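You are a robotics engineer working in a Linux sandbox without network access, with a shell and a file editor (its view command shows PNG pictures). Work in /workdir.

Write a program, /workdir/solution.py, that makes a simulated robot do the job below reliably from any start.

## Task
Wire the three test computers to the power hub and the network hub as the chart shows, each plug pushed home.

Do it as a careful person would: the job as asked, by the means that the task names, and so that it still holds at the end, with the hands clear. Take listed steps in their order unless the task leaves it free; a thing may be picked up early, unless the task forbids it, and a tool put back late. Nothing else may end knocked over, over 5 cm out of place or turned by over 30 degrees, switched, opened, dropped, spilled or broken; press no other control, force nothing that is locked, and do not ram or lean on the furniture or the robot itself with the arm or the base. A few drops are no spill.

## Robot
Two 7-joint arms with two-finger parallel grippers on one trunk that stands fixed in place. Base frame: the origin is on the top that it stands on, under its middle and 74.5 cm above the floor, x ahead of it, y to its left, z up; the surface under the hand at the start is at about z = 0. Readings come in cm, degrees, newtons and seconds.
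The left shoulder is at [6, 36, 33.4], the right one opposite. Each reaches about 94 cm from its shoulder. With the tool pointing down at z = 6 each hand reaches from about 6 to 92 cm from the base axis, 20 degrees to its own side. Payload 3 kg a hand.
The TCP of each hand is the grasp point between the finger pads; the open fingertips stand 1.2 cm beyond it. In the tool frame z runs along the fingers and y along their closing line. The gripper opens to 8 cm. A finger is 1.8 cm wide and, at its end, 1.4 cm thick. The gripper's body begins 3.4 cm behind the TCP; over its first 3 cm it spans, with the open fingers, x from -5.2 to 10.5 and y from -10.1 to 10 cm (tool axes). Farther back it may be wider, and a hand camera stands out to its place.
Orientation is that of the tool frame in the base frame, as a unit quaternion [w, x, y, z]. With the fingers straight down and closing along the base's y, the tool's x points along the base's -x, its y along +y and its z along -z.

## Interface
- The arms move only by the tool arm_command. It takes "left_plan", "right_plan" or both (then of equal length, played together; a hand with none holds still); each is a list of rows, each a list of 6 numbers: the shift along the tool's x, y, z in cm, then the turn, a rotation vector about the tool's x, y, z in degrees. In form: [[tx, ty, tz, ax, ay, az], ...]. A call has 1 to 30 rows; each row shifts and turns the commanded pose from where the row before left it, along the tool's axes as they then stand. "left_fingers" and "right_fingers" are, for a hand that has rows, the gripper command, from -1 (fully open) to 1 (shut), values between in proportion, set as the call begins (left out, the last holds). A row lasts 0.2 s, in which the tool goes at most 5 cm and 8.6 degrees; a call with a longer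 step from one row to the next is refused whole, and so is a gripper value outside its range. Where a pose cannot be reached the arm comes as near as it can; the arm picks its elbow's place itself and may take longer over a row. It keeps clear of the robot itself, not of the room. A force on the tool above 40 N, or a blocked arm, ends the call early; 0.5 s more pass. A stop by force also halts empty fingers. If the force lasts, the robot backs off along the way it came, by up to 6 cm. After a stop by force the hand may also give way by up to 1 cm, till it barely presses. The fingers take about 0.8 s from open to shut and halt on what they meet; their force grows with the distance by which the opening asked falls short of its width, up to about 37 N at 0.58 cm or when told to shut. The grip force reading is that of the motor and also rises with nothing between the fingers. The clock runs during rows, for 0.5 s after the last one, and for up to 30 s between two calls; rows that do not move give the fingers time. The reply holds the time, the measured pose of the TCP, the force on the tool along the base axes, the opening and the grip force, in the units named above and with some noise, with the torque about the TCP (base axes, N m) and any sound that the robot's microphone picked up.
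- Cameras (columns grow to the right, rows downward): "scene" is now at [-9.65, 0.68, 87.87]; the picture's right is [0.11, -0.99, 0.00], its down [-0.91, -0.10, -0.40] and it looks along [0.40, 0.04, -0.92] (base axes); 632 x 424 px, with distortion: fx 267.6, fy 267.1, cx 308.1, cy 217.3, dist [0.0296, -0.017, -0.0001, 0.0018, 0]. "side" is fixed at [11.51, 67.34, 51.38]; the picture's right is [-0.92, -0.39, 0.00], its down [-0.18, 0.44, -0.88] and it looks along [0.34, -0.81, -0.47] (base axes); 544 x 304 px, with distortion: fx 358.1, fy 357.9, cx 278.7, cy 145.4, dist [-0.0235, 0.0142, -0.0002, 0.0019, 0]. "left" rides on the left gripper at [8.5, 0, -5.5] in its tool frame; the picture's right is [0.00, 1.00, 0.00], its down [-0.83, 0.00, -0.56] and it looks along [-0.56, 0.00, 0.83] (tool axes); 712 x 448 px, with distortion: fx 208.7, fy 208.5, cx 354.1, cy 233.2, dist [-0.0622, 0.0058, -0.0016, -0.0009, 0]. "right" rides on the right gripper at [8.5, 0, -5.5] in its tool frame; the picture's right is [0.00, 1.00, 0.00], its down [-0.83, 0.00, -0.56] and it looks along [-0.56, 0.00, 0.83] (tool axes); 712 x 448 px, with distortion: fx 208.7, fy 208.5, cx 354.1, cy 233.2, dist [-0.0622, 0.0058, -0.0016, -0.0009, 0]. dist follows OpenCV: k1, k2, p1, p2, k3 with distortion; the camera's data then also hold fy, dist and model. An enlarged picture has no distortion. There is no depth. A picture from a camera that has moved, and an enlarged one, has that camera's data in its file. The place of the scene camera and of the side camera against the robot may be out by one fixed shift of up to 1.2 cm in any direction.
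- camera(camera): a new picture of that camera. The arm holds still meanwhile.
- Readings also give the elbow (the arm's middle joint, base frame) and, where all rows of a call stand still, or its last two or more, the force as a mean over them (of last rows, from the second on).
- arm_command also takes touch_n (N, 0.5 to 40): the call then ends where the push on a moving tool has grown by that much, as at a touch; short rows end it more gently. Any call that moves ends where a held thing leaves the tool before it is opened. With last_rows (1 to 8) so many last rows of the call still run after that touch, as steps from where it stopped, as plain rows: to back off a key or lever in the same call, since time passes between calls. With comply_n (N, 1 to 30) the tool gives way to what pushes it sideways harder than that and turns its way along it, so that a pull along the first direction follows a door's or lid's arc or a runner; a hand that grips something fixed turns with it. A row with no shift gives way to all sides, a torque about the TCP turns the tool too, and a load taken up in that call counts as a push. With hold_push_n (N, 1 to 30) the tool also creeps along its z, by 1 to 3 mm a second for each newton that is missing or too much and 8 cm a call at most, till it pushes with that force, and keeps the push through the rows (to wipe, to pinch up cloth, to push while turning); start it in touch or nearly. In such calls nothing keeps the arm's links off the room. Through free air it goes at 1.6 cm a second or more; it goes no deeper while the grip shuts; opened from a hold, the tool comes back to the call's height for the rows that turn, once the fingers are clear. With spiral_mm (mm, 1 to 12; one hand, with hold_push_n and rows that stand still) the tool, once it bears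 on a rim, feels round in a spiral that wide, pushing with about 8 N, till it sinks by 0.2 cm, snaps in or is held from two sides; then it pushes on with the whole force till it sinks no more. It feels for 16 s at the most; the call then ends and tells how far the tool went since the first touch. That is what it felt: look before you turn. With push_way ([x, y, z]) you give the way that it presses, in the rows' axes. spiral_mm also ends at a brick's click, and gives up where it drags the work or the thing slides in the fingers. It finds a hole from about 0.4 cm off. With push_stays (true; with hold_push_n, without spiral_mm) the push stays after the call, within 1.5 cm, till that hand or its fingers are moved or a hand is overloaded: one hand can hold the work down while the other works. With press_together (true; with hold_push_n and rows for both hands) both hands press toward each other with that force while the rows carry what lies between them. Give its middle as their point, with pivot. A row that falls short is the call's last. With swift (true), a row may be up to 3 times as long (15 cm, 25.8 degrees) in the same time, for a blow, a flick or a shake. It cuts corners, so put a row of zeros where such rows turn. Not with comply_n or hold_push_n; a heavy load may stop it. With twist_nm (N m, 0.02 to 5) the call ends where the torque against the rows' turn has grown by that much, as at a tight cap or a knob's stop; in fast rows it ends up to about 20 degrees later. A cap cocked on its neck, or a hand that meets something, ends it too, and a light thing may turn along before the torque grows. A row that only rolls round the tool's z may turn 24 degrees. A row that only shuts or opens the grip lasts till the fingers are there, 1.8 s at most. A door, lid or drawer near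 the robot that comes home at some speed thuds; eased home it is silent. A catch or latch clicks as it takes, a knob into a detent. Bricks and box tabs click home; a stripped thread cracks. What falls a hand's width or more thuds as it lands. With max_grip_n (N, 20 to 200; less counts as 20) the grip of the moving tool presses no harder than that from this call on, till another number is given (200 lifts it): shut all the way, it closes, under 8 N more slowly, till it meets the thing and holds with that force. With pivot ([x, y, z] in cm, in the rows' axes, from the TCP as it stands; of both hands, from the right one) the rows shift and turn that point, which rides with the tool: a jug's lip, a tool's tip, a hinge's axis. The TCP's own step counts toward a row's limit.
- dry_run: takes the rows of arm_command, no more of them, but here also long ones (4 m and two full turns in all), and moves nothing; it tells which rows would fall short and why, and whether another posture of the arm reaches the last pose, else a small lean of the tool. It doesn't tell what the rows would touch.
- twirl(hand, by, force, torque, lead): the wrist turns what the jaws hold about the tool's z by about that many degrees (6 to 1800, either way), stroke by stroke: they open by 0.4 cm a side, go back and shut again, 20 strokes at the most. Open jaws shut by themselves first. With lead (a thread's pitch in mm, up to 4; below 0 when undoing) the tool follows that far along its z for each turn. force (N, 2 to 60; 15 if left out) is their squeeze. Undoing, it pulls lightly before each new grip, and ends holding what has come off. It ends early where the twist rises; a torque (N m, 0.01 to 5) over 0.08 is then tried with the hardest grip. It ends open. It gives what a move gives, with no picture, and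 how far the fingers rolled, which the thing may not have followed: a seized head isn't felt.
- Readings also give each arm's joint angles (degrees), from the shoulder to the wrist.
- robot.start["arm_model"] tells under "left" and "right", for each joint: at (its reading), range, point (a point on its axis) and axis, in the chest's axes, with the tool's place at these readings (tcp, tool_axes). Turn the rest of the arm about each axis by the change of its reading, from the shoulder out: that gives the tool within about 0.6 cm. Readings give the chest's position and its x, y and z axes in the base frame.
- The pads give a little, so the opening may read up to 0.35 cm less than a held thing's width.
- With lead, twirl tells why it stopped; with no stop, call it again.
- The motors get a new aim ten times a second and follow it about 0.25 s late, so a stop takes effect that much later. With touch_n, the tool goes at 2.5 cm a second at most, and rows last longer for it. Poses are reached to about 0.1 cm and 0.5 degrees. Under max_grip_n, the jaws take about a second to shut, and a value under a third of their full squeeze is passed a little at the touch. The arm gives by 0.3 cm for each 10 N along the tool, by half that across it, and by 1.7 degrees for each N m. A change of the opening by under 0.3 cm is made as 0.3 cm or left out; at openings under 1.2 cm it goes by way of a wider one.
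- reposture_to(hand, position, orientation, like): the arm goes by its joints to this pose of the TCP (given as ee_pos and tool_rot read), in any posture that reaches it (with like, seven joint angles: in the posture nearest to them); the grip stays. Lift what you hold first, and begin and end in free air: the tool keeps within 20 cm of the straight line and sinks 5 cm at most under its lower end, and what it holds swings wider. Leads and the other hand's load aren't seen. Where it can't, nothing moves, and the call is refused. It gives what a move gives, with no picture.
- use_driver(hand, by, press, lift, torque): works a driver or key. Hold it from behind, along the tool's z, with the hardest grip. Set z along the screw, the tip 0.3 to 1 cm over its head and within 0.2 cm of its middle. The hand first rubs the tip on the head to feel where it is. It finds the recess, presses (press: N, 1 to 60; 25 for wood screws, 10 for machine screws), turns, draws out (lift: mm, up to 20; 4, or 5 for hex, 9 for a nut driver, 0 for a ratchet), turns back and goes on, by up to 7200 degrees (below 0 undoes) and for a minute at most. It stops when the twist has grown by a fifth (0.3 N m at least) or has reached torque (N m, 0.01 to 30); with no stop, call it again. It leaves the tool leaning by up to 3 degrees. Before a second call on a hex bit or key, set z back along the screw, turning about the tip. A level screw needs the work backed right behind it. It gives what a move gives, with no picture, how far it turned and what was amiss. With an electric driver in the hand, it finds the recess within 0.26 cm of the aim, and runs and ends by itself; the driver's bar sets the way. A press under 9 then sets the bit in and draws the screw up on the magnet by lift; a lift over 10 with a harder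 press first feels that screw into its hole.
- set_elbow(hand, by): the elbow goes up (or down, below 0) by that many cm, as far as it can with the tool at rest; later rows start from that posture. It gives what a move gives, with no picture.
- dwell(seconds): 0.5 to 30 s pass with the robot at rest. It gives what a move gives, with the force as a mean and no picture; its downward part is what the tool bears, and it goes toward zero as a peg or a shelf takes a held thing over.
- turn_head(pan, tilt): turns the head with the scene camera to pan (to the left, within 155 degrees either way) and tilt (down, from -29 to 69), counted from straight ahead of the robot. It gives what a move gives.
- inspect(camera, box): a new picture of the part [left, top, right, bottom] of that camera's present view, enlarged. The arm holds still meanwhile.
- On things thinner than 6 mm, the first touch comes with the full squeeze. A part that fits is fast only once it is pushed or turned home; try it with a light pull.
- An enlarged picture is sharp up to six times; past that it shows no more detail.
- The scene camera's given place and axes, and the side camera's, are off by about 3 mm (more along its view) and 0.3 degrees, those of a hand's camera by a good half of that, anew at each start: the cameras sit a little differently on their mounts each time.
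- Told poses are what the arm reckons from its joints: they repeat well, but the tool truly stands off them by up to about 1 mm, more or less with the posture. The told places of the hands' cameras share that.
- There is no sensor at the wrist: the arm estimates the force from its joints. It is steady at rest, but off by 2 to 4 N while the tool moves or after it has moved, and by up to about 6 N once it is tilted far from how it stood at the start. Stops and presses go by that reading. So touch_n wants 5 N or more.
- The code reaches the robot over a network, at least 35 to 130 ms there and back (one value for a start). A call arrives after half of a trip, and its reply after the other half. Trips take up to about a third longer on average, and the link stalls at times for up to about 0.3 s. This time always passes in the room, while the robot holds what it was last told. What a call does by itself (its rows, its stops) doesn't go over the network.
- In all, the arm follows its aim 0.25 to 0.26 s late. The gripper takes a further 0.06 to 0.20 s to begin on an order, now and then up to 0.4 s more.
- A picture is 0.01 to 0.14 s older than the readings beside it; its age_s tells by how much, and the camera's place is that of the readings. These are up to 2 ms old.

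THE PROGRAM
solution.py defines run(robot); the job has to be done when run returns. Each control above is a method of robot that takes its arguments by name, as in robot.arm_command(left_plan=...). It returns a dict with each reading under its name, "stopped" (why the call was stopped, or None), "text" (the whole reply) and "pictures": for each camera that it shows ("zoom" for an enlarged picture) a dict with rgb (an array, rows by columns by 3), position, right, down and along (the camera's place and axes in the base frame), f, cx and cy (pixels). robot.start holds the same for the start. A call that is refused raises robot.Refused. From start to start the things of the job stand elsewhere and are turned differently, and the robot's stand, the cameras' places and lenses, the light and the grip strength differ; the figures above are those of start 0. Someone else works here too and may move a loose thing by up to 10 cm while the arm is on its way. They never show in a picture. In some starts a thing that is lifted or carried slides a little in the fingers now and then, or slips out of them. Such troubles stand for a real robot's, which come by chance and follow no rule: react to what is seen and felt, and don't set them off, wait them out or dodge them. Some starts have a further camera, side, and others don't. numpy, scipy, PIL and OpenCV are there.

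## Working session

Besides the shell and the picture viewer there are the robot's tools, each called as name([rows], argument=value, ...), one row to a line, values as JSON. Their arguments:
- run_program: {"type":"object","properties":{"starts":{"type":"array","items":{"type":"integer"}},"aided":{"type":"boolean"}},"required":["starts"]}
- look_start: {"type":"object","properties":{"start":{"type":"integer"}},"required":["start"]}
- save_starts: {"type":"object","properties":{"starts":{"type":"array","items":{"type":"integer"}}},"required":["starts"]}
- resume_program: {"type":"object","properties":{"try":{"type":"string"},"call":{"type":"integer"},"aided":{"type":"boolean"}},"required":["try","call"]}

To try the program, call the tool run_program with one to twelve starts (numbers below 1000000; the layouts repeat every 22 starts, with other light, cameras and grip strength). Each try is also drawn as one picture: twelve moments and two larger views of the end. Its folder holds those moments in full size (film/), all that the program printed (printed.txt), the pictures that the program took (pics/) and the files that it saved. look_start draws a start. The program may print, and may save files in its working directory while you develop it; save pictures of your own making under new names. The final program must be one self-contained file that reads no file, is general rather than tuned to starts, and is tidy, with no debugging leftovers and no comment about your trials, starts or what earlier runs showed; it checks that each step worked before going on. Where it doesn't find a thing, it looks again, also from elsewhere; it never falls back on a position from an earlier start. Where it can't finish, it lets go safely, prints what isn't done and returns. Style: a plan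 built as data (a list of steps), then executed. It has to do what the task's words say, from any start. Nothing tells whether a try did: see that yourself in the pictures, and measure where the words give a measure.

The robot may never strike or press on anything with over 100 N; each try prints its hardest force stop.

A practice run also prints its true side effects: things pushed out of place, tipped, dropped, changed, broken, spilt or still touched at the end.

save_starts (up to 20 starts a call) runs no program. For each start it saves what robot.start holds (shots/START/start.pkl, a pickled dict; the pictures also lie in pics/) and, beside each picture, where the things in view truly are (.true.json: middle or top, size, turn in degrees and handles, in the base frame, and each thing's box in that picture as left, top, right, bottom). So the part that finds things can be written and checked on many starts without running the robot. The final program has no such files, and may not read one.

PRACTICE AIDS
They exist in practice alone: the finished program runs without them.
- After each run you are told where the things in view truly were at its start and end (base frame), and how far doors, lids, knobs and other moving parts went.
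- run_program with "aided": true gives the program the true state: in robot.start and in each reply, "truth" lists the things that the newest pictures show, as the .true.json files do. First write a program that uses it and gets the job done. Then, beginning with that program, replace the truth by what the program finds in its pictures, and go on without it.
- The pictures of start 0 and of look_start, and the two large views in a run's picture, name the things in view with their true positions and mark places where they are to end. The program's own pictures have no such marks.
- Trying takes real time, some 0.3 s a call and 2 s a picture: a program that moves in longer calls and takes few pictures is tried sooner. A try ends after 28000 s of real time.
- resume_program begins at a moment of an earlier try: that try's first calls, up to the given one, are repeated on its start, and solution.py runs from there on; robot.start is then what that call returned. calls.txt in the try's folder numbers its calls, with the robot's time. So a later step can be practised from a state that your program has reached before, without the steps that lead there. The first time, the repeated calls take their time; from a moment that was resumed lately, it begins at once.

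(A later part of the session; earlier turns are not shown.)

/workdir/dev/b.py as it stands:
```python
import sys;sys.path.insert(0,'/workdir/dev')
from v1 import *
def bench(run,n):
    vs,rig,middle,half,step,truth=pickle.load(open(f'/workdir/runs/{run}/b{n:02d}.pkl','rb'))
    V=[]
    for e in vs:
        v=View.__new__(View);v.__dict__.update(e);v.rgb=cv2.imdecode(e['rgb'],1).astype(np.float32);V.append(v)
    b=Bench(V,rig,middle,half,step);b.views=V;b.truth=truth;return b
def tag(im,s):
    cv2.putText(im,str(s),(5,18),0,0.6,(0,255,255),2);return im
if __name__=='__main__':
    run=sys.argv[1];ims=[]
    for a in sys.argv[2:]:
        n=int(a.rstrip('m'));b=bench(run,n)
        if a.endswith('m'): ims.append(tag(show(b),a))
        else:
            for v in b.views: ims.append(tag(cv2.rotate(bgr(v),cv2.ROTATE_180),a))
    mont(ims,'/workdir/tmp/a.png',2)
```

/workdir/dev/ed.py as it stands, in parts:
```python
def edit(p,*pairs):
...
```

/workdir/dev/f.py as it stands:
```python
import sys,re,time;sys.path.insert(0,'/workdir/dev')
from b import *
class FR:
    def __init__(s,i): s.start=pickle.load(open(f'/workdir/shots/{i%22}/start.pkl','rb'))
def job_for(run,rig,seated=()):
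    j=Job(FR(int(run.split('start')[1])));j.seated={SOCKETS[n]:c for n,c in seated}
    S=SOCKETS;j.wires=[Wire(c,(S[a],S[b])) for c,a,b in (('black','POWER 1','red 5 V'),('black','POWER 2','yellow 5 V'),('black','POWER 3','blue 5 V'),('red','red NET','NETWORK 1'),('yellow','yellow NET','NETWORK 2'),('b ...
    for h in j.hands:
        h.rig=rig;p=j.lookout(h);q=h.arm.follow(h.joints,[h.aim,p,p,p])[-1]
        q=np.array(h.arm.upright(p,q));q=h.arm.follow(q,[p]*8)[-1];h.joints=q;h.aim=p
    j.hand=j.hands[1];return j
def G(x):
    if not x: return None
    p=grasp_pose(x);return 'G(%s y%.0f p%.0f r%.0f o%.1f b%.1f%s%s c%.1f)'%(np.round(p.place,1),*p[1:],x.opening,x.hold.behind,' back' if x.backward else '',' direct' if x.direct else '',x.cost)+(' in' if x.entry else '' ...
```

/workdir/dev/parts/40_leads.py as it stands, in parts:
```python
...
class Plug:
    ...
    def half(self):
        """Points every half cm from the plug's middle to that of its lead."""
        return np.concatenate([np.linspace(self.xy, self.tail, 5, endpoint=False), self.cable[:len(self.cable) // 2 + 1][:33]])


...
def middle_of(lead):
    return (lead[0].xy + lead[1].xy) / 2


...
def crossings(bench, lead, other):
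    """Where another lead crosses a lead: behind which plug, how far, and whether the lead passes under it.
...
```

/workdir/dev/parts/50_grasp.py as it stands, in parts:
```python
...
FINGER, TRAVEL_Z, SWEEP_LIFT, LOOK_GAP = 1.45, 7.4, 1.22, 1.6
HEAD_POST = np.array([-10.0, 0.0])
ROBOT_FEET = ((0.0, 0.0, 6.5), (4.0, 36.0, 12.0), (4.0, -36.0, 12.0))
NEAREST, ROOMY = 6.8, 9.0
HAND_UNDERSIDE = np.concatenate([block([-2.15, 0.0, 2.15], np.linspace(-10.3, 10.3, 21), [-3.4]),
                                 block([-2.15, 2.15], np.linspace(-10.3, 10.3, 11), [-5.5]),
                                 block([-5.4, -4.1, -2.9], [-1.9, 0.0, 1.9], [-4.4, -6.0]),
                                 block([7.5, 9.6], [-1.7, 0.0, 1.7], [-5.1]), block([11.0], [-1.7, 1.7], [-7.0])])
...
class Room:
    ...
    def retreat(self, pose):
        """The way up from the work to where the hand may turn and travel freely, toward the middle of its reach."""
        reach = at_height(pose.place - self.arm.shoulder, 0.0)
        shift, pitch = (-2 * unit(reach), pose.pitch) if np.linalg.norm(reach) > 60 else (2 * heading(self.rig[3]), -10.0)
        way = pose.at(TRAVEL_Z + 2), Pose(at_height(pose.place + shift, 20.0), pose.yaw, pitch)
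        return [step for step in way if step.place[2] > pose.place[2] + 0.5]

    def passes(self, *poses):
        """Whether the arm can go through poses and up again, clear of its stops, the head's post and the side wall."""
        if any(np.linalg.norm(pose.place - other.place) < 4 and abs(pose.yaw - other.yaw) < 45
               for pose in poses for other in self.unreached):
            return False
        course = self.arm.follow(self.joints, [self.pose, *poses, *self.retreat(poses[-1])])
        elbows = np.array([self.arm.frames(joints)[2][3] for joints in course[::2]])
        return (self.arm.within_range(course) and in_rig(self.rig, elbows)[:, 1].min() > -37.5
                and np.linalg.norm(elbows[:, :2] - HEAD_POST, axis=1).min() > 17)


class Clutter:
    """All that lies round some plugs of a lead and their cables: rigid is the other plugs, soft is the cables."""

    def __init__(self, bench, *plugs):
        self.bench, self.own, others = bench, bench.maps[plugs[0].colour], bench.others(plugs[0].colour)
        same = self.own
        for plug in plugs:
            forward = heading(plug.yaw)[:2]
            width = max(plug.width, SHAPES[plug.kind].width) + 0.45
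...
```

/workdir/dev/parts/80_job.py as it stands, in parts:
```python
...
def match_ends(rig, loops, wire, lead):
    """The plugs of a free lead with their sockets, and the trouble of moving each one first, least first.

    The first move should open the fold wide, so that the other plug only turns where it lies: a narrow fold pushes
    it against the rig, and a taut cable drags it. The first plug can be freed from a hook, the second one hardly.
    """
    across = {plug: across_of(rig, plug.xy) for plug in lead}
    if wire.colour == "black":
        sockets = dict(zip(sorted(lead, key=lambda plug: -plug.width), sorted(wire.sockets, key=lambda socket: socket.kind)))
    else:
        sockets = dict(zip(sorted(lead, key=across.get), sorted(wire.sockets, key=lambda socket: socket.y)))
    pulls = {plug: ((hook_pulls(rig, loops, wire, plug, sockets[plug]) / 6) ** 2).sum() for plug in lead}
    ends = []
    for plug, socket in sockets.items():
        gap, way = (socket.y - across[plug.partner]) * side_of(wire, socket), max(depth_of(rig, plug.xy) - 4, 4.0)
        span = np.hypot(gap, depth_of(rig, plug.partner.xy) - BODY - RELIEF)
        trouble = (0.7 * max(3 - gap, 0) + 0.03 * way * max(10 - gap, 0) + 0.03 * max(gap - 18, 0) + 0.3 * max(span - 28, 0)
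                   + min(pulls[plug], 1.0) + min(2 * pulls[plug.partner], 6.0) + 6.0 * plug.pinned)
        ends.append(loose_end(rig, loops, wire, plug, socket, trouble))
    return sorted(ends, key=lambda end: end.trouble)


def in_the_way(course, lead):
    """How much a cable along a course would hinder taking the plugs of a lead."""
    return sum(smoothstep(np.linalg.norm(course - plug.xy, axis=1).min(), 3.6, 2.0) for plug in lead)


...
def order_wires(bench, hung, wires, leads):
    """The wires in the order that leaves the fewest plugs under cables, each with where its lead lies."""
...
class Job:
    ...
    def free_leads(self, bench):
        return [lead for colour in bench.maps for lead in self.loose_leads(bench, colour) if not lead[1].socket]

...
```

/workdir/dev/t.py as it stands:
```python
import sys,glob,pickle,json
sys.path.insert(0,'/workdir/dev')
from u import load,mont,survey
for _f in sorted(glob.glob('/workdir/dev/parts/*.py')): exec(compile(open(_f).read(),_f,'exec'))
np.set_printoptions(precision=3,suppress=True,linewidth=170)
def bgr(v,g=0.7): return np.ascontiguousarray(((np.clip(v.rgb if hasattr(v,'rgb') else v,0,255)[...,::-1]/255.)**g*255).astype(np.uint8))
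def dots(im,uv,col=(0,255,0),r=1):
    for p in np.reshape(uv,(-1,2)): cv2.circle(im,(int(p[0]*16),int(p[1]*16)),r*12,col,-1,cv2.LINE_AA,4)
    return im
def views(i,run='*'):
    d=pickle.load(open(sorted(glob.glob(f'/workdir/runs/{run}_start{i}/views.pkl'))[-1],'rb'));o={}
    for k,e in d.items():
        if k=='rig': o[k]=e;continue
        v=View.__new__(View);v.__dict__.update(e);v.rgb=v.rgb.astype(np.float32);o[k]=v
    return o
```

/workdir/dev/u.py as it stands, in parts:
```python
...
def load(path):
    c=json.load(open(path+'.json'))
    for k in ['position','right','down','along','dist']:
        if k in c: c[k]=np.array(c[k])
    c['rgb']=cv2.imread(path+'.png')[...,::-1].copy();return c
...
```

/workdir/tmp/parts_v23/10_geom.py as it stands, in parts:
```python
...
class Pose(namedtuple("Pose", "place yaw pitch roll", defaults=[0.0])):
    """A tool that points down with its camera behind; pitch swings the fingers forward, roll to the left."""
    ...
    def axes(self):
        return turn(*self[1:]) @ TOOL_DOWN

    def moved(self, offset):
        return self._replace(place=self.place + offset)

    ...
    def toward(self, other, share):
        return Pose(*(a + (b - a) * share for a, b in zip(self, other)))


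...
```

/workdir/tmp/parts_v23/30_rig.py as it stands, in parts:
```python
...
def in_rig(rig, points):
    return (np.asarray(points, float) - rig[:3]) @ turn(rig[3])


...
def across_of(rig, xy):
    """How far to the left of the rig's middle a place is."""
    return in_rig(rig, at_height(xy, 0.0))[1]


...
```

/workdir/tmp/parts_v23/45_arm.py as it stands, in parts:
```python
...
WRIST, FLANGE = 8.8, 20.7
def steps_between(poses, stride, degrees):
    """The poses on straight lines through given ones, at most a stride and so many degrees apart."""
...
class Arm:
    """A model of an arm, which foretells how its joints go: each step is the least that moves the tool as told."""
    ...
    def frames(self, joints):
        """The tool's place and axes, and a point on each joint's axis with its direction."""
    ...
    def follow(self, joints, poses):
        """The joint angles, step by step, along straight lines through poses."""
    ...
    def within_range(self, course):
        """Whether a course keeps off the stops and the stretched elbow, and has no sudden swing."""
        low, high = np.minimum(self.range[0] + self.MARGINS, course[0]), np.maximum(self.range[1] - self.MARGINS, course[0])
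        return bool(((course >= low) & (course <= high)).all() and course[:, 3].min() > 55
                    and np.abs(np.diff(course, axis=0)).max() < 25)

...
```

```bash
cd /workdir; cat > tmp/t16.py <<'E'
import sys;sys.path.insert(0,'/workdir/dev')
from f import *
place,ang,joints,out=pickle.load(open('/workdir/runs/039_start128/scan.pkl','rb'))
arm=Arm(FR(18).start,'left');aim=Pose(place,*ang)
D=[]
for yaw,pitch,z,y,tx in out:
    m=re.search(r'\(row (\d+): ([^;]*)',tx)
    if m and 'stretched' in m[2]: continue
    k=int(m[1])-2 if m else 99
    if k<=0: continue
    first=Pose(np.array([36.,y,z]),yaw,pitch)
    q=arm.follow(joints,[aim,aim.toward(first,.5),first,first])[-1];F=[]
    for i in range(29):
        p=first.moved([-i,0,0]);q=arm.follow(q,[p,p,p])[-1];tcp,ax,pts,h=arm.frames(q)
        F.append([tcp-FLANGE*ax[:,2],pts[5],tcp+ax@[0,7,-7],tcp+ax@[0,-7,-7],tcp+ax@[8.5,0,-6],pts[6],.8*pts[5]+.2*pts[3]])
    D.append((yaw,pitch,z,y,k,m and ('B' if 'body' in m[2] else 'A'),np.array(F)))
pickle.dump(D,open('/workdir/tmp/D.pkl','wb'))
for d in D:
    if d[4]<29 and d[2]==1.5 and d[3]<-15:
        F=d[6][d[4]];print(d[:6],np.round(np.linalg.norm(F[:,:2]-[6,-36],axis=1),0),np.round(F[1]),)
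E
python tmp/t16.py
```

```text
(-120, -20, 1.5, -20, 19, 'B') [12. 20. 19. 18. 25. 16. 26.] [ 16. -18.  24.]
(-120, -20, 1.5, -26, 15, 'B') [12. 18. 20. 14. 23. 15. 22.] [ 19. -24.  24.]
(-120, -20, 1.5, -32, 10, 'A') [17. 18. 25. 14. 25. 18. 20.] [ 23. -30.  24.]
(-120, 4, 1.5, -26, 19, 'B') [16. 24. 19. 15. 23. 16. 29.] [ 19. -16.  22.]
(-120, 4, 1.5, -32, 14, 'B') [18. 22. 22. 13. 24. 17. 26.] [ 23. -22.  22.]
(-120, 4, 1.5, -38, 11, 'B') [20. 21. 26. 13. 24. 19. 24.] [ 25. -28.  22.]
(-120, 20, 1.5, -26, 21, 'B') [20. 28. 18. 16. 23. 17. 32.] [ 19. -12.  18.]
(-120, 20, 1.5, -32, 16, 'B') [20. 25. 21. 13. 23. 17. 30.] [ 23. -17.  18.]
(-120, 20, 1.5, -38, 12, 'B') [22. 24. 25. 14. 24. 20. 28.] [ 26. -23.  19.]
(-90, -20, 1.5, -20, 21, 'B') [13. 20. 21. 14. 24. 15. 25.] [ 16. -19.  24.]
(-90, -20, 1.5, -26, 12, 'B') [18. 21. 26. 13. 24. 19. 25.] [ 24. -25.  24.]
(-90, 4, 1.5, -26, 15, 'B') [19. 26. 24. 13. 24. 18. 30.] [ 22. -16.  22.]
(-90, 4, 1.5, -32, 11, 'B') [20. 24. 26. 13. 23. 20. 27.] [ 25. -22.  22.]
(-90, 4, 1.5, -38, 10, 'B') [20. 21. 27. 13. 21. 20. 24.] [ 25. -28.  22.]
(-90, 20, 1.5, -26, 18, 'B') [21. 29. 23. 13. 23. 18. 32.] [ 20. -11.  18.]
(-90, 20, 1.5, -32, 11, 'B') [22. 27. 27. 14. 24. 20. 31.] [ 26. -17.  18.]
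(-90, 20, 1.5, -38, 10, 'B') [21. 24. 27. 13. 22. 20. 27.] [ 26. -23.  18.]
(-60, -20, 1.5, -20, 16, 'B') [20. 25. 27. 14. 24. 20. 29.] [ 23. -18.  24.]
(-60, -20, 1.5, -26, 13, 'B') [21. 23. 27. 13. 21. 20. 26.] [ 25. -24.  24.]
(-60, 4, 1.5, -20, 20, 'B') [20. 28. 25. 13. 24. 19. 32.] [ 17. -10.  22.]
(-60, 4, 1.5, -26, 12, 'B') [21. 27. 28. 14. 22. 21. 30.] [ 23. -16.  22.]
(-60, 4, 1.5, -32, 11, 'B') [19. 23. 26. 13. 19. 19. 26.] [ 24. -22.  22.]
(-60, 4, 1.5, -38, 13, 'A') [16. 18. 23. 12. 14. 17. 21.] [ 22. -28.  22.]
(-60, 20, 1.5, -26, 13, 'B') [21. 29. 27. 13. 22. 20. 32.] [ 23. -12.  19.]
(-60, 20, 1.5, -32, 10, 'B') [19. 26. 27. 13. 20. 20. 29.] [ 25. -18.  19.]
(-60, 20, 1.5, -38, 11, 'B') [16. 21. 24. 12. 16. 17. 24.] [ 23. -24.  19.]
(-30, -20, 1.5, -20, 18, 'B') [22. 26. 27. 14. 20. 21. 30.] [ 22. -15.  23.]
(-30, -20, 1.5, -26, 16, 'B') [21. 23. 25. 13. 16. 19. 27.] [ 24. -21.  23.]
(-30, 4, 1.5, -20, 18, 'B') [20. 28. 27. 13. 21. 20. 32.] [ 18. -11.  22.]
(-30, 4, 1.5, -26, 14, 'B') [18. 25. 25. 13. 17. 19. 29.] [ 21. -16.  22.]
(-30, 4, 1.5, -32, 14, 'B') [15. 20. 22. 12. 12. 16. 24.] [ 21. -22.  22.]
(-30, 4, 1.5, -38, 10, 'B') [19. 19. 23. 18. 13. 19. 22.] [ 24. -29.  22.]
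(-30, 20, 1.5, -20, 17, 'B') [21. 29. 27. 13. 21. 20. 32.] [18. -9. 21.]
(-30, 20, 1.5, -26, 12, 'B') [18. 27. 26. 13. 18. 19. 30.] [ 21. -14.  21.]
(-30, 20, 1.5, -32, 12, 'B') [14. 22. 22. 12. 13. 16. 25.] [ 21. -20.  20.]
(-30, 20, 1.5, -38, 8, 'B') [16. 20. 24. 18. 14. 19. 23.] [ 23. -26.  20.]
(0, -20, 1.5, -20, 22, 'B') [22. 27. 25. 14. 16. 20. 31.] [ 18. -12.  22.]
(0, -20, 1.5, -26, 17, 'B') [22. 25. 23. 16. 12. 19. 29.] [ 23. -18.  22.]
(0, -20, 1.5, -32, 13, 'B') [24. 24. 22. 20. 12. 21. 27.] [ 27. -24.  22.]
(0, 4, 1.5, -20, 20, 'B') [18. 26. 25. 13. 16. 19. 31.] [ 15. -11.  22.]
(0, 4, 1.5, -26, 14, 'B') [18. 24. 23. 16. 12. 18. 28.] [ 20. -17.  22.]
(0, 4, 1.5, -32, 9, 'B') [20. 23. 23. 21. 13. 21. 25.] [ 25. -23.  22.]
(0, 4, 1.5, -38, 9, 'B') [20. 20. 21. 22. 12. 20. 22.] [ 24. -29.  22.]
(0, 20, 1.5, -20, 18, 'B') [17. 25. 25. 13. 16. 18. 29.] [ 15. -12.  22.]
(0, 20, 1.5, -26, 12, 'B') [15. 23. 23. 16. 13. 18. 27.] [ 19. -18.  22.]
(0, 20, 1.5, -32, 8, 'B') [15. 21. 22. 20. 13. 19. 24.] [ 22. -23.  21.]
(0, 20, 1.5, -38, 8, 'B') [15. 17. 20. 22. 12. 19. 20.] [ 22. -29.  21.]
(20, -20, 1.5, -20, 26, 'B') [21. 27. 24. 13. 14. 19. 31.] [ 12. -10.  21.]
(20, -20, 1.5, -26, 15, 'B') [25. 26. 23. 20. 12. 21. 30.] [ 23. -16.  22.]
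(20, -20, 1.5, -32, 13, 'B') [25. 24. 20. 22. 12. 21. 27.] [ 26. -22.  21.]
(20, 4, 1.5, -20, 24, 'B') [16. 25. 23. 12. 13. 17. 29.] [ 12. -12.  22.]
(20, 4, 1.5, -26, 11, 'B') [20. 25. 23. 21. 13. 21. 28.] [ 23. -18.  22.]
(20, 4, 1.5, -32, 9, 'B') [20. 22. 21. 23. 13. 21. 25.] [ 24. -24.  22.]
(20, 4, 1.5, -38, 10, 'A') [19. 18. 18. 24. 13. 19. 21.] [ 23. -30.  22.]
(20, 20, 1.5, -20, 21, 'B') [14. 22. 22. 13. 13. 16. 27.] [ 11. -14.  23.]
(20, 20, 1.5, -26, 10, 'B') [15. 22. 22. 20. 12. 19. 25.] [ 21. -20.  22.]
(20, 20, 1.5, -32, 8, 'B') [15. 19. 20. 22. 13. 19. 22.] [ 22. -26.  22.]
(20, 20, 1.5, -38, 1, 'B') [23. 21. 25. 31. 20. 26. 22.] [ 27. -32.  21.]
(45, -20, 1.5, -20, 22, 'B') [25. 29. 23. 19. 12. 21. 33.] [13. -8. 21.]
(45, -20, 1.5, -26, 15, 'B') [25. 26. 20. 23. 12. 21. 30.] [ 21. -14.  21.]
(45, -20, 1.5, -32, 14, 'B') [23. 23. 17. 23. 12. 19. 27.] [ 22. -20.  20.]
(45, -20, 1.5, -38, 15, 'B') [20. 19. 13. 22. 12. 17. 23.] [ 22. -25.  20.]
(45, 4, 1.5, -20, 16, 'B') [20. 27. 22. 21. 12. 21. 31.] [ 18. -12.  23.]
(45, 4, 1.5, -26, 12, 'B') [19. 24. 19. 23. 12. 20. 27.] [ 22. -18.  23.]
(45, 4, 1.5, -32, 12, 'A') [17. 20. 15. 23. 12. 18. 23.] [ 22. -24.  23.]
(45, 20, 1.5, -20, 14, 'B') [16. 23. 21. 21. 13. 19. 27.] [ 18. -17.  23.]
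(45, 20, 1.5, -26, 11, 'B') [15. 19. 18. 23. 12. 18. 23.] [ 20. -22.  23.]
(45, 20, 1.5, -32, 5, 'B') [20. 20. 20. 28. 18. 23. 22.] [ 25. -28.  23.]
```

```bash
cd /workdir; cat > tmp/t17.py <<'E'
import sys;sys.path.insert(0,'/workdir/dev')
from f import *
D=pickle.load(open('/workdir/tmp/D.pkl','rb'))
for cx,r,rf in itertools.product((4,6),(11.5,12.5,13.5),(0,17,18,19)):
    err=[]
    for yaw,pitch,z,y,k,why,F in D:
        kk=29
        for i in range(29):
            p=Pose(np.array([36.-i,y,z]),yaw,pitch);P=p.place+HAND_UNDERSIDE@p.axes.T
            if np.hypot(P[:,0]-cx,P[:,1]+36).min()<r or np.linalg.norm(F[i,0,:2]-[6,-36])<rf: kk=i;break
        if y<-15 and k>1: err.append((kk-min(k,29),z,k<29 and 36-k>16))
    e=np.array(err);rel=e[e[:,2]>0]
    print(cx,r,rf,'late:',[(int((rel[rel[:,1]==z,0]>0).sum()),int(rel[rel[:,1]==z,0].max())) for z in (1.5,8,20)],'mean early',[round(-rel[rel[:,1]==z,0].mean(),1) for z in (1.5,8,20)],len(rel))
E
python tmp/t17.py
```

```text
4 11.5 0 late: [(20, 6), (18, 7), (14, 6)] mean early [np.float64(-0.3), np.float64(-0.3), np.float64(1.4)] 179
4 11.5 17 late: [(12, 4), (10, 5), (8, 4)] mean early [np.float64(0.4), np.float64(0.5), np.float64(2.2)] 179
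4 11.5 18 late: [(12, 3), (9, 4), (6, 3)] mean early [np.float64(0.7), np.float64(0.9), np.float64(2.6)] 179
4 11.5 19 late: [(11, 2), (8, 3), (6, 2)] mean early [np.float64(1.2), np.float64(1.3), np.float64(3.1)] 179
4 12.5 0 late: [(4, 5), (8, 6), (10, 5)] mean early [np.float64(0.8), np.float64(0.9), np.float64(2.6)] 179
4 12.5 17 late: [(1, 4), (5, 5), (6, 4)] mean early [np.float64(1.2), np.float64(1.2), np.float64(3.0)] 179
4 12.5 18 late: [(1, 3), (4, 4), (5, 3)] mean early [np.float64(1.5), np.float64(1.6), np.float64(3.4)] 179
4 12.5 19 late: [(1, 2), (3, 3), (5, 2)] mean early [np.float64(1.9), np.float64(2.0), np.float64(3.8)] 179
4 13.5 0 late: [(1, 4), (6, 5), (7, 4)] mean early [np.float64(2.0), np.float64(2.0), np.float64(3.8)] 179
4 13.5 17 late: [(1, 4), (4, 5), (6, 4)] mean early [np.float64(2.2), np.float64(2.2), np.float64(4.0)] 179
4 13.5 18 late: [(1, 3), (4, 4), (5, 3)] mean early [np.float64(2.4), np.float64(2.4), np.float64(4.2)] 179
4 13.5 19 late: [(1, 2), (3, 3), (5, 2)] mean early [np.float64(2.7), np.float64(2.7), np.float64(4.5)] 179
6 11.5 0 late: [(2, 4), (7, 5), (8, 4)] mean early [np.float64(1.7), np.float64(1.7), np.float64(3.4)] 179
6 11.5 17 late: [(1, 4), (5, 5), (6, 4)] mean early [np.float64(1.9), np.float64(2.0), np.float64(3.7)] 179
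6 11.5 18 late: [(1, 3), (4, 4), (5, 3)] mean early [np.float64(2.2), np.float64(2.2), np.float64(4.0)] 179
6 11.5 19 late: [(1, 2), (3, 3), (5, 2)] mean early [np.float64(2.5), np.float64(2.6), np.float64(4.3)] 179
6 12.5 0 late: [(1, 3), (4, 4), (4, 3)] mean early [np.float64(2.8), np.float64(2.9), np.float64(4.6)] 179
6 12.5 17 late: [(1, 3), (3, 4), (3, 3)] mean early [np.float64(3.0), np.float64(3.0), np.float64(4.8)] 179
6 12.5 18 late: [(1, 3), (3, 4), (3, 3)] mean early [np.float64(3.1), np.float64(3.1), np.float64(4.8)] 179
6 12.5 19 late: [(1, 2), (2, 3), (3, 2)] mean early [np.float64(3.3), np.float64(3.3), np.float64(5.1)] 179
6 13.5 0 late: [(1, 2), (2, 3), (3, 2)] mean early [np.float64(4.0), np.float64(4.0), np.float64(5.8)] 179
6 13.5 17 late: [(1, 2), (1, 3), (3, 2)] mean early [np.float64(4.1), np.float64(4.1), np.float64(5.9)] 179
6 13.5 18 late: [(1, 2), (1, 3), (3, 2)] mean early [np.float64(4.1), np.float64(4.2), np.float64(5.9)] 179
6 13.5 19 late: [(1, 2), (1, 3), (3, 2)] mean early [np.float64(4.2), np.float64(4.2), np.float64(6.0)] 179
```

```bash
cd /workdir; cat > tmp/e.py <<'E'
from ed import edit
edit('parts/50_grasp.py',
('''HEAD_POST = np.array([-10.0, 0.0])
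ROBOT_FEET = ((0.0, 0.0, 6.5), (4.0, 36.0, 12.0), (4.0, -36.0, 12.0))
''','''HEAD_POST = np.array([-10.0, 0.0])
ROBOT_FEET = ((0.0, 0.0, 6.5), (4.0, 36.0, 12.8), (4.0, -36.0, 12.8))
HAND_BULGES, BULGE_ROOM = np.array([[0, 7, -7], [0, -7, -7], [8.5, 0, -6], [0, 0, -FLANGE]]), [14.0, 14.0, 13.0, 18.0]
'''),
(('''    def passes(self, *poses):''','''class Clutter:'''),'''    def passes(self, *poses):
        """Whether the arm can go through poses and up again, clear of its stops, the robot itself and the side wall."""
        if any(np.linalg.norm(pose.place - other.place) < 4 and abs(pose.yaw - other.yaw) < 45
               for pose in poses for other in self.unreached):
            return False
        way = [self.pose, *poses, *self.retreat(poses[-1])]
        bulges = np.array([pose.place + HAND_BULGES @ pose.axes.T for pose in steps_between(way, 4.0, 15.0)])
        if (np.linalg.norm(bulges[..., :2] - self.arm.shoulder[:2] * [1, -1], axis=-1) < BULGE_ROOM).any():
            return False
        course = self.arm.follow(self.joints, way)
        elbows = np.array([self.arm.frames(joints)[2][3] for joints in course[::2]])
        return (self.arm.within_range(course) and in_rig(self.rig, elbows)[:, 1].min() > -37.5
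                and np.linalg.norm(elbows[:, :2] - HEAD_POST, axis=1).min() > 17)


'''))
E
cd dev; cat ed.py; PYTHONPATH=. python ../tmp/e.py; sed -n '/def passes/,/^class Clutter/p' parts/50_grasp.py; cd ..; python dev/q.py 036_start128 0 24
```

```text
def edit(p,*pairs):
    p='/workdir/dev/'+p;s=open(p).read()
    for a,b in pairs:
        if isinstance(a,tuple):
            i=s.find(a[0]);j=s.find(a[1],i) if a[1] else len(s)
            if min(i,j)<0: print('FAILED',p,a);continue
            s=s[:i]+b+s[j:]
        elif s.count(a)!=1: print('FAILED',p,a,s.count(a))
        else: s=s.replace(a,b)
    open(p,'w').write(s)
    def passes(self, *poses):
        """Whether the arm can go through poses and up again, clear of its stops, the robot itself and the side wall."""
        if any(np.linalg.norm(pose.place - other.place) < 4 and abs(pose.yaw - other.yaw) < 45
               for pose in poses for other in self.unreached):
            return False
        way = [self.pose, *poses, *self.retreat(poses[-1])]
        bulges = np.array([pose.place + HAND_BULGES @ pose.axes.T for pose in steps_between(way, 4.0, 15.0)])
        if (np.linalg.norm(bulges[..., :2] - self.arm.shoulder[:2] * [1, -1], axis=-1) < BULGE_ROOM).any():
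            return False
        course = self.arm.follow(self.joints, way)
        elbows = np.array([self.arm.frames(joints)[2][3] for joints in course[::2]])
        return (self.arm.within_range(course) and in_rig(self.rig, elbows)[:, 1].min() > -37.5
                and np.linalg.norm(elbows[:, :2] - HEAD_POST, axis=1).min() > 17)


class Clutter:
25
```

View /workdir/tmp/a.png

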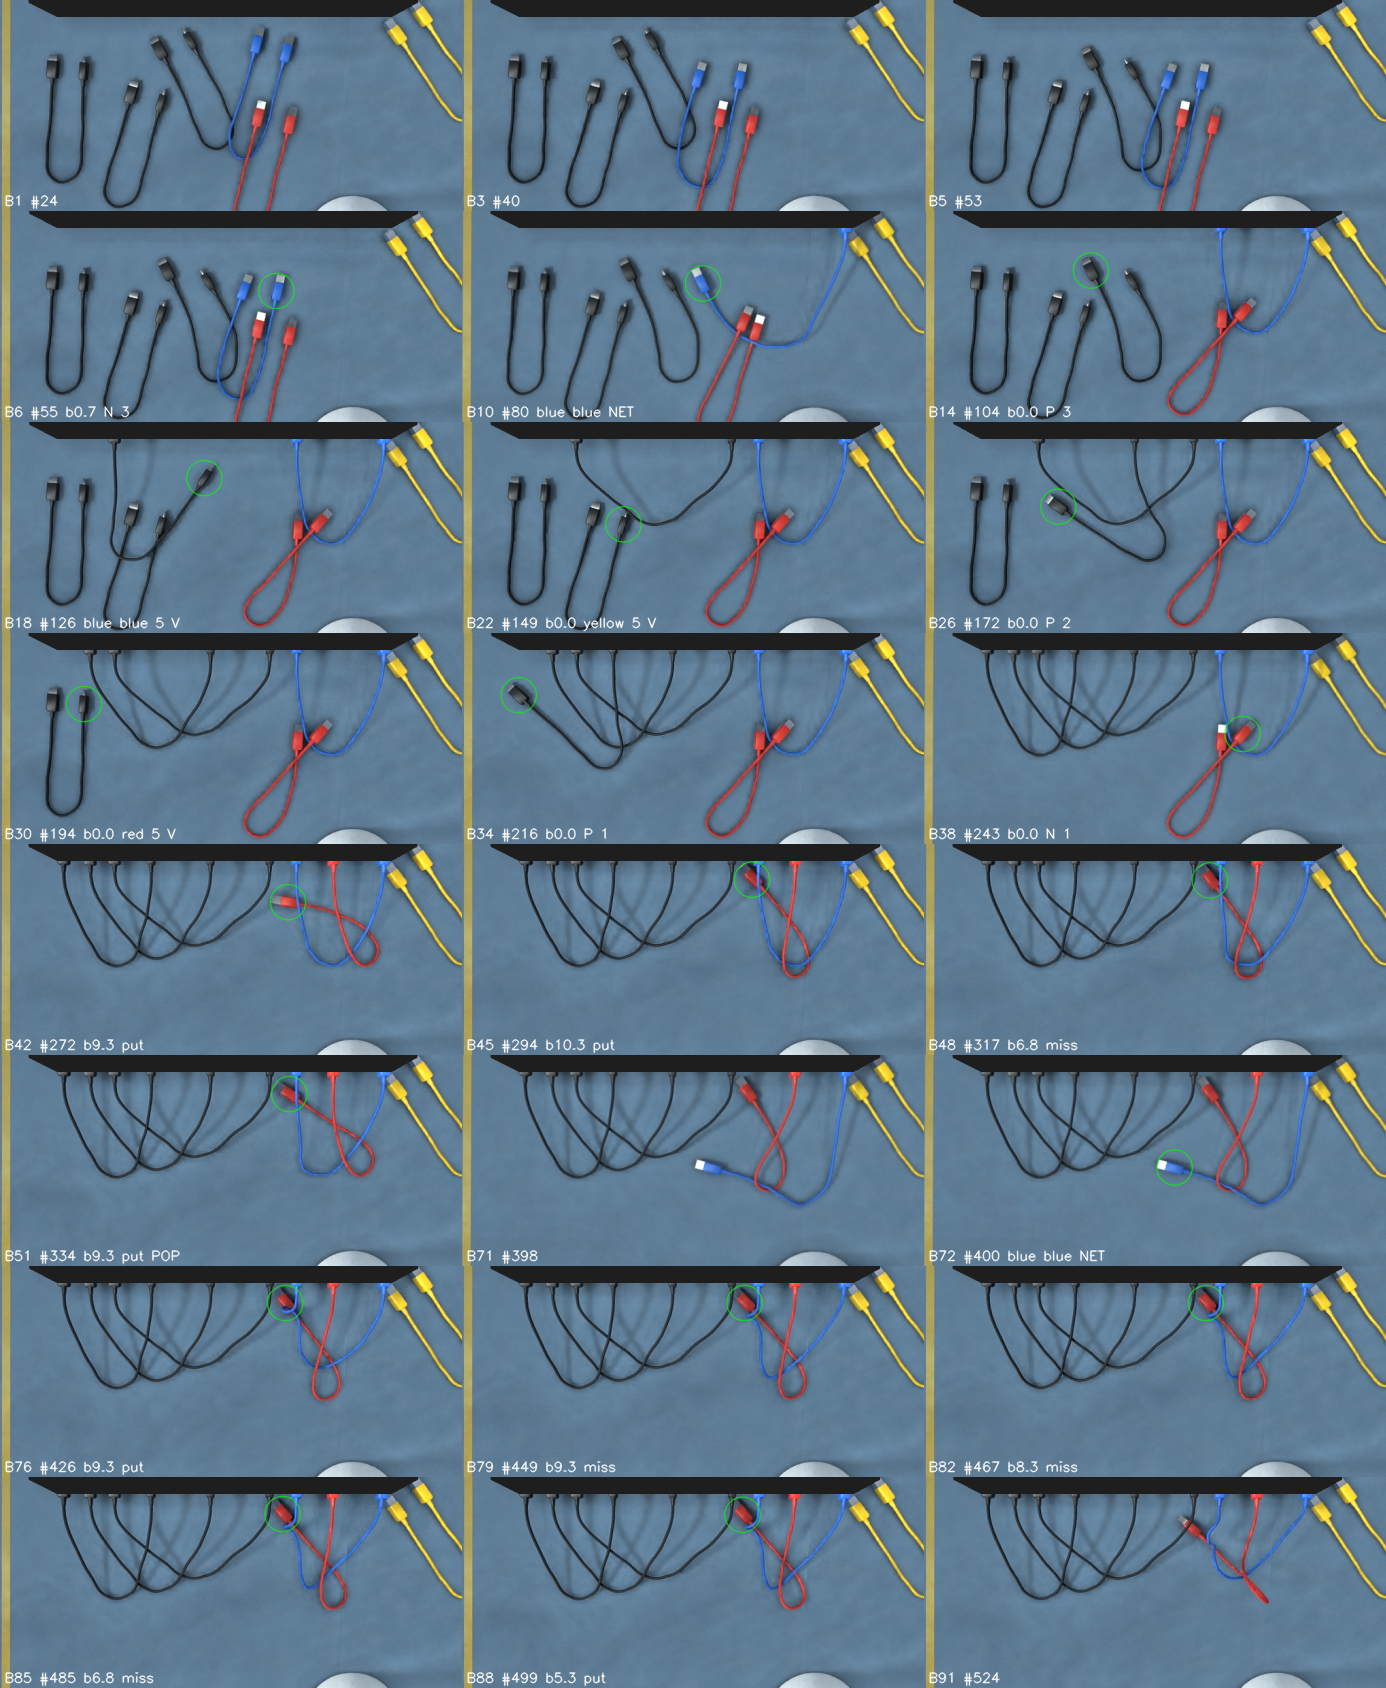

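```bash
cd /workdir; cat dev/v1.py | head -20; cat > tmp/t15.py <<'E'
import sys;sys.path.insert(0,'/workdir/dev')
from f import *
import glob
def rn(l): return glob.glob(f'/workdir/runs/02[23]_start{66+l}')[0].split('/')[-1]
for run,n in [('036_start128',6)]+[(rn(l),1) for l in range(22)]:
    b=bench(run,n);j=job_for(run,b.rig);L=j.free_leads(b)
    Y=lambda l:across_of(b.rig,middle_of(l))
    L.sort(key=lambda x:-Y(x));nm={x:(x[0].colour[:3] if x[0].colour!='black' else 'K%d'%(i+1)) for i,x in enumerate(L)}
    s=''
    for x,y in itertools.permutations(L,2):
        c=[k for k in crossings(b,x,y) if k.under]
        if c:
            o=crossings(b,y,x)
            s+=' %s under %s '%(nm[x],nm[y])+','.join('%.0f'%k.behind for k in c)+'/'+','.join('%.0f'%k.behind for k in o if not k.under)+';'
    o=order_wires(b,{},j.wires,L)
    print(int(run.split('start')[1])%22,' '.join(nm[min(L,key=lambda x:np.linalg.norm(middle_of(x)-n))]+('>'+w.sockets[0].name[-1] if w.colour=='black' else '') for w,n in o),'|',s,flush=True)
E
time python tmp/t15.py
```

```text
import sys,time;sys.path.insert(0,'dev')
from t import *
def show(b,plugs=(),paths=()):
    im=np.zeros((*b.seen.shape,3),np.float32)+40*b.seen[...,None]
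    for c,col in (('black',(200,200,200)),('red',(0,0,215)),('yellow',(0,200,200)),('blue',(215,80,0))): im+=b.maps[c][...,None]*np.array(col)
    im=np.clip(im,0,255).astype(np.uint8)
    for p in paths: cv2.polylines(im,[(b.pixels(p)*16).astype(np.int32)],False,tuple(int(x) for x in np.random.randint(0,160,3)),1,cv2.LINE_AA,4)
    for p in plugs:
        a,c=b.pixels(p.xy),b.pixels(p.xy+2.4*heading(p.yaw)[:2])
        cv2.arrowedLine(im,tuple(a.astype(int)),tuple(c.astype(int)),(0,255,0),1,cv2.LINE_AA)
        cv2.putText(im,'%.2f/%.1f'%(p.score,p.width),tuple((c+[-25,-4]).astype(int)),0,0.35,(255,0,255),1)
    return im
if __name__=='__main__':
    ims=[]
    for i in (1,3,5,9,12):
        o=views(i);rig=o['rig'];t=time.time()
        b=Bench([o['over19'],o['over-19']],rig,on_rig(rig,[-16,0,0]),(19,40));t1=time.time()
        P=[p for c in ('black',)+COLOURS for p in find_plugs(b,c,10 if c=='black' else 4)];t2=time.time()
        B=[p for p in P if p.colour=='black'];r=ridge_of(b,'black');paths=[]
        for p in B[:6]:
18 blu K3>3 K2>2 K1>1 red yel |  K3 under blu 7,16/5,14; blu under red 17/10;
0 K2>1 blu K3>3 K1>2 red yel | 
1 red blu K3>3 K2>2 K1>1 yel |  K1 under K2 2,8,6/14,12,18; K1 under K3 14,14/18,18; K3 under K1 15/11;
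2 K2>1 blu K3>3 K1>2 red yel | 
3 blu K3>3 K2>2 red yel K1>1 |  K2 under K3 12,16/10,17;
4 K2>1 blu K3>3 K1>2 red yel | 
5 K3>3 K2>2 K1>1 yel blu red |  K1 under K2 2,3/12,18; blu under yel 12/16; yel under blu 14/10;
6 K3>2 red blu yel K2>3 K1>1 |  blu under K3 16,9/12,5;
7 red blu K3>3 K2>2 K1>1 yel | 
8 K2>2 K1>1 K3>3 red yel blu | 
9 K2>1 blu K3>3 K1>2 red yel | 
10 K3>2 blu K2>3 red K1>1 yel |  blu under K3 10/17;
11 K3>3 K2>2 K1>1 red blu yel |  blu under red 14,10,12,6/18,12,14,8;
12 blu K3>3 K2>2 K1>1 red yel |  K1 under K2 12/6; K2 under K1 12/14; red under yel 18/3;
13 K2>1 blu K3>3 K1>2 red yel | 
14 K2>1 K3>3 K1>2 blu yel red |  blu under K3 10,17/6,14;
15 blu K3>3 K2>2 K1>1 red yel |  K3 under K2 16/6;
16 K2>1 red blu K3>3 K1>2 yel |  K2 under K3 16/12; K3 under K2 8/12;
17 blu K3>3 K2>2 K1>1 red yel | 
18 blu K3>3 red yel K2>2 K1>1 |  K3 under blu 14,16/12,14; blu under red 17/6;
19 K2>1 blu K3>3 K1>2 red yel | 
20 red blu K3>3 K2>2 K1>1 yel |  blu under red 10/10; red under blu 14/16;
21 blu K3>3 K2>2 K1>1 red yel |  blu under red 17/16; red under blu 10/10;
real	0m56.666s
user	1m1.974s
sys	0m0.931s
```

```bash
cd /workdir; cat > tmp/t15.py <<'E'
import sys;sys.path.insert(0,'/workdir/dev')
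from f import *
import glob,f as F
G_=order_wires.__globals__
def mk(base):
    def upset(rig, crossed, ends, other):
        clasped, middle = len({crossing.under for crossing in crossed}) > 1, across_of(rig, middle_of(other))
        away = {plug: (socket.y - across_of(rig, plug.xy)) * np.sign(across_of(rig, plug.xy) - middle) for plug, socket, *_ in ends}
        return sum(np.interp(behind, [8.0, 15.0], [2.5, base]) + 0.15 * clasped * max(away[plug], 0.0) for plug, behind, under in crossed if under)
    return upset
def rn(l): return glob.glob(f'/workdir/runs/02[23]_start{66+l}')[0].split('/')[-1]
for run,n in [('036_start128',6),('036_start106',6)]+[(rn(l),1) for l in (12,15,16,18,20,21,5,1)]:
    b=bench(run,n);j=job_for(run,b.rig);L=j.free_leads(b)
    Y=lambda l:across_of(b.rig,middle_of(l))
    L.sort(key=lambda x:-Y(x));nm={x:(x[0].colour[:3] if x[0].colour!='black' else 'K%d'%(i+1)) for i,x in enumerate(L)}
    for base in (0.4,1.0,1.6,2.5):
        G_['upset']=mk(base)
        o=order_wires(b,{},j.wires,L)
        print(int(run.split('start')[1])%22,base,' '.join(nm[min(L,key=lambda x:np.linalg.norm(middle_of(x)-n))]+('>'+w.sockets[0].name[-1] if w.colour=='black' else '') for w,n in o),flush=True)
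    if n==6:
        for w in j.wires[3:]:
            x=[x for x in L if x[0].colour==w.colour][0]
            print('   ',w.colour,[(np.round(e.plug.xy),e.socket.name,round(e.trouble,1)) for e in match_ends(b.rig,{},w,x)],{nm[y]:round(in_the_way(np.concatenate([p.half for p in y]),x),1) for y in L if y is not x})
E
time python tmp/t15.py
```

```text
18 0.4 blu K3>3 K2>2 K1>1 red yel
18 1.0 blu K3>3 K2>2 K1>1 red yel
18 1.6 blu K3>3 K2>2 K1>1 red yel
18 2.5 blu K3>3 K2>2 K1>1 red yel
    red [(array([ 25., -22.]), 'red NET', np.float64(0.0)), (array([ 24., -27.]), 'NETWORK 1', np.float64(0.0))] {'K1': np.float64(0.0), 'K2': np.float64(0.0), 'K3': np.float64(0.1), 'blu': np.float64(1.3), 'yel': np.float64(0.0)}
    yellow [(array([ 37., -42.]), 'yellow NET', np.float64(0.3)), (array([ 39., -46.]), 'NETWORK 2', np.float64(9.2))] {'K1': np.float64(0.0), 'K2': np.float64(0.0), 'K3': np.float64(0.0), 'blu': np.float64(0.0), 'red': np.float64(0.0)}
    blue [(array([ 30., -25.]), 'NETWORK 3', np.float64(0.0)), (array([ 30., -20.]), 'blue NET', np.float64(5.8))] {'K1': np.float64(0.0), 'K2': np.float64(0.0), 'K3': np.float64(0.0), 'red': np.float64(0.0), 'yel': np.float64(0.0)}
18 0.4 blu K3>3 K2>2 K1>1 red yel
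18 1.0 blu K3>3 K2>2 K1>1 red yel
18 1.6 blu K3>3 K2>2 K1>1 red yel
18 2.5 blu K3>3 K2>2 K1>1 red yel
    red [(array([ 25., -22.]), 'red NET', np.float64(0.0)), (array([ 24., -26.]), 'NETWORK 1', np.float64(0.0))] {'K1': np.float64(0.0), 'K2': np.float64(0.0), 'K3': np.float64(0.0), 'blu': np.float64(1.1), 'yel': np.float64(0.0)}
    yellow [(array([ 37., -42.]), 'yellow NET', np.float64(0.3)), (array([ 40., -46.]), 'NETWORK 2', np.float64(9.1))] {'K1': np.float64(0.0), 'K2': np.float64(0.0), 'K3': np.float64(0.0), 'blu': np.float64(0.0), 'red': np.float64(0.0)}
    blue [(array([ 31., -24.]), 'NETWORK 3', np.float64(0.0)), (array([ 31., -19.]), 'blue NET', np.float64(5.7))] {'K1': np.float64(0.0), 'K2': np.float64(0.0), 'K3': np.float64(0.0), 'red': np.float64(0.0), 'yel': np.float64(0.0)}
12 0.4 blu K3>3 K2>2 K1>1 red yel
12 1.0 blu K3>3 K2>2 K1>1 red yel
12 1.6 blu K3>3 K2>2 K1>1 red yel
12 2.5 blu K3>3 K2>2 K1>1 red yel
15 0.4 blu K3>3 K2>2 K1>1 red yel
15 1.0 blu K3>3 K2>2 K1>1 red yel
15 1.6 blu K3>3 K2>2 K1>1 red yel
15 2.5 blu K3>3 K2>2 K1>1 red yel
16 0.4 K2>1 red blu K3>3 K1>2 yel
16 1.0 red blu K2>1 K3>3 K1>2 yel
16 1.6 red blu K3>3 K2>2 K1>1 yel
16 2.5 red blu K3>3 K2>2 K1>1 yel
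18 0.4 blu K3>3 red yel K2>2 K1>1
18 1.0 blu K3>3 K2>2 K1>1 red yel
18 1.6 blu K3>3 K2>2 K1>1 red yel
18 2.5 blu K3>3 K2>2 K1>1 red yel
20 0.4 red blu K3>3 K2>2 K1>1 yel
20 1.0 red blu K3>3 K2>2 K1>1 yel
20 1.6 red blu K3>3 K2>2 K1>1 yel
20 2.5 blu K3>3 K2>2 K1>1 red yel
21 0.4 blu K3>3 K2>2 K1>1 red yel
21 1.0 blu K3>3 K2>2 K1>1 red yel
21 1.6 blu K3>3 K2>2 K1>1 red yel
21 2.5 red blu K3>3 K2>2 K1>1 yel
5 0.4 K3>3 K2>2 K1>1 yel blu red
5 1.0 K3>3 K2>2 K1>1 blu red yel
5 1.6 K3>3 K2>2 K1>1 blu red yel
5 2.5 K3>3 K2>2 K1>1 blu red yel
1 0.4 red blu K3>3 K2>2 K1>1 yel
1 1.0 red blu K3>3 K2>2 K1>1 yel
1 1.6 red blu K3>3 K2>2 K1>1 yel
1 2.5 red blu K3>3 K2>2 K1>1 yel
real	0m32.485s
user	0m38.636s
sys	0m0.556s
```

```bash
cd /workdir; cat > tmp/e.py <<'E'
from ed import edit
edit('parts/80_job.py',
('''    it against the rig, and a taut cable drags it. The first plug can be freed from a hook, the second one hardly.
''','''    it against the rig, and a taut cable drags it. The first plug can be freed from a hook, the second one hardly.
    Like plugs go to the side on which they leave the fold, so that crossed ones come apart.
'''),
('''        sockets = dict(zip(sorted(lead, key=across.get), sorted(wire.sockets, key=lambda socket: socket.y)))
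''','''        sockets = dict(zip(sorted(lead, key=lambda plug: across_of(rig, plug.half[-11])),
                           sorted(wire.sockets, key=lambda socket: socket.y)))
'''))
E
cd dev; PYTHONPATH=. python ../tmp/e.py; cd ..; dev/build.sh; cat tmp/t14.py; python tmp/t9.py 18 5 12
```

```text
2159 solution.py
import sys;sys.path.insert(0,'/workdir/dev')
from f import *
def seated_at(run,n):
    S=[]
    for l in open(f'/workdir/runs/{run}/log.txt'):
        if re.search(r'loose_leads B0*%d '%n,l): break
        m=re.search(r'push_in (.*) -> True',l)
        if m: S.append(m[1])
    return S
def state(a):
    run,n,k=a.split(':');n=int(n);b=bench(run,n);S=seated_at(run,n);j=job_for(run,b.rig)
    j.seated={s:w.colour for w in j.wires for s in w.sockets if s.name in S}
    j.loops={w:traced_loop(b,w) for w in j.wires if j.joined(w)}
    return b,j,j.wires[int(k)]
if __name__=='__main__':
  ims=[]
  for a in sys.argv[1:]:
    b,j,w=state(a)
    im=np.clip(b.rgb*np.array([95,125,150]),0,255).astype(np.uint8)[...,::-1].copy();im[~b.seen]=30
    for lp in j.loops.values(): cv2.polylines(im,[np.int32(b.pixels(lp))],False,(255,255,255),1,cv2.LINE_AA)
    ends=j.loose_ends(w,j.loose_leads(b,w.colour),None);e=ends[0]
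    print(a,[(x.socket.name,round(x.trouble,1),x.hooked) for x in ends])
    if e.hooked:
        for h in j.hands:
            g=choose_swing(b,j.room_for(h),e.plug,np.sign(e.socket.y-across_of(b.rig,e.plug.xy)),[]);print('  ',h.name,G(g),g and np.round(g.leave.place,1),g and round(g.leave.yaw))
            if g: cv2.arrowedLine(im,*(tuple(np.int32(b.pixels(p.place[:2]))) for p in (grasp_pose(g),g.leave)),(0,255,0),2,cv2.LINE_AA)
    ims.append(tag(im[25:330,130:700].copy(),a[-10:]))
  mont(ims,'/workdir/tmp/a.png',2)
18 blu K3>3 red yel K2>2 K1>1 0.4 | K3 d4.4 [-4.5 -2.9] 0.8 ; blu d5.3 [-3.7  0.3] 0.8 ; yel d2.5 [-6.6  1.5] 2.3
5 K3>3 K2>2 K1>1 yel blu red 0.5 | K2 d5.7 [-3.3 -0.9] 1.5 ; blu d6.2 [-2.8  0.4] 1.5 ; yel d4.0 [-5.   1.3] 2.2
12 blu K3>3 K2>2 K1>1 red yel 0.4 | K3 d5.8 [-3.2 -0. ] 0.0 ; red d5.7 [-3.3  0.4] 1.8
```

run_program(starts=[172])

```text
start 172: the program ran to its end; ended at 1264 s after 708 calls; force stops 0; side effects: none; picture: runs/040_start172/film.png
truly, at the start (base frame, cm): power lead middle [21.7, 6.6, 0.3]; flat power plug middle [31.7, 8.3, 0.5], turned -93.0 degrees; round power plug middle [31.4, 3.7, 0.6], turned -93.0 degrees; power lead middle [17.9, -2.8, 0.3]; flat power plug middle [28.0, -3.2, 0.5], turned -106.0 degrees; round power plug middle [26.8, -7.7, 0.6], turned -106.0 degrees; power lead middle [26.4, -14.1, 0.3]; flat power plug middle [34.5, -7.5, 0.5], turned -61.0 degrees; round power plug middle [35.9, -12.0, 0.6], turned -60.0 degrees; red patch lead middle [14.6, -21.8, 0.4]; red patch plug middle [24.9, -21.9, 0.7], turned -104.0 degrees; red patch plug middle [23.9, -26.5, 0.6], turned -103.0 degrees; yellow patch lead middle [30.3, -50.0, 0.3]; yellow patch plug middle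 [37.0, -42.3, 0.6], turned -54.0 degrees; yellow patch plug middle [39.8, -46.0, 0.6], turned -54.0 degrees; blue patch lead middle [25.3, -21.2, 0.4]
truly, at the end (base frame, cm): power lead middle [28.3, -8.8, 2.3]; flat power plug middle [32.7, 1.9, 2.0], turned -100.0 degrees; round power plug middle [31.3, -10.9, 1.2], turned -148.0 degrees; power lead middle [30.4, -6.7, 2.1]; flat power plug middle [39.1, 1.2, 4.1], turned -89.0 degrees; round power plug middle [39.1, -15.1, 4.1], turned -91.0 degrees; power lead middle [31.2, -12.2, 2.3]; flat power plug middle [39.1, -2.2, 4.1], turned -89.0 degrees; round power plug middle [39.2, -23.1, 4.2], turned -92.0 degrees; red patch lead middle [28.1, -22.0, 2.0]; red patch plug middle [29.0, -8.8, 1.1], turned -158.0 degrees; red patch plug middle [39.4, -31.8, 4.2], turned -90.0 degrees; yellow patch lead middle [30.3, -50.0, 0.3]; yellow patch plug middle [37.0, -42.3, 0.6], turned -54.0 degrees; yellow patch plug middle [39.8, -46.0, 0.6], turned -54.0 degrees; blue patch lead middle [30.0, -31.8, 2.2]
aborted
```

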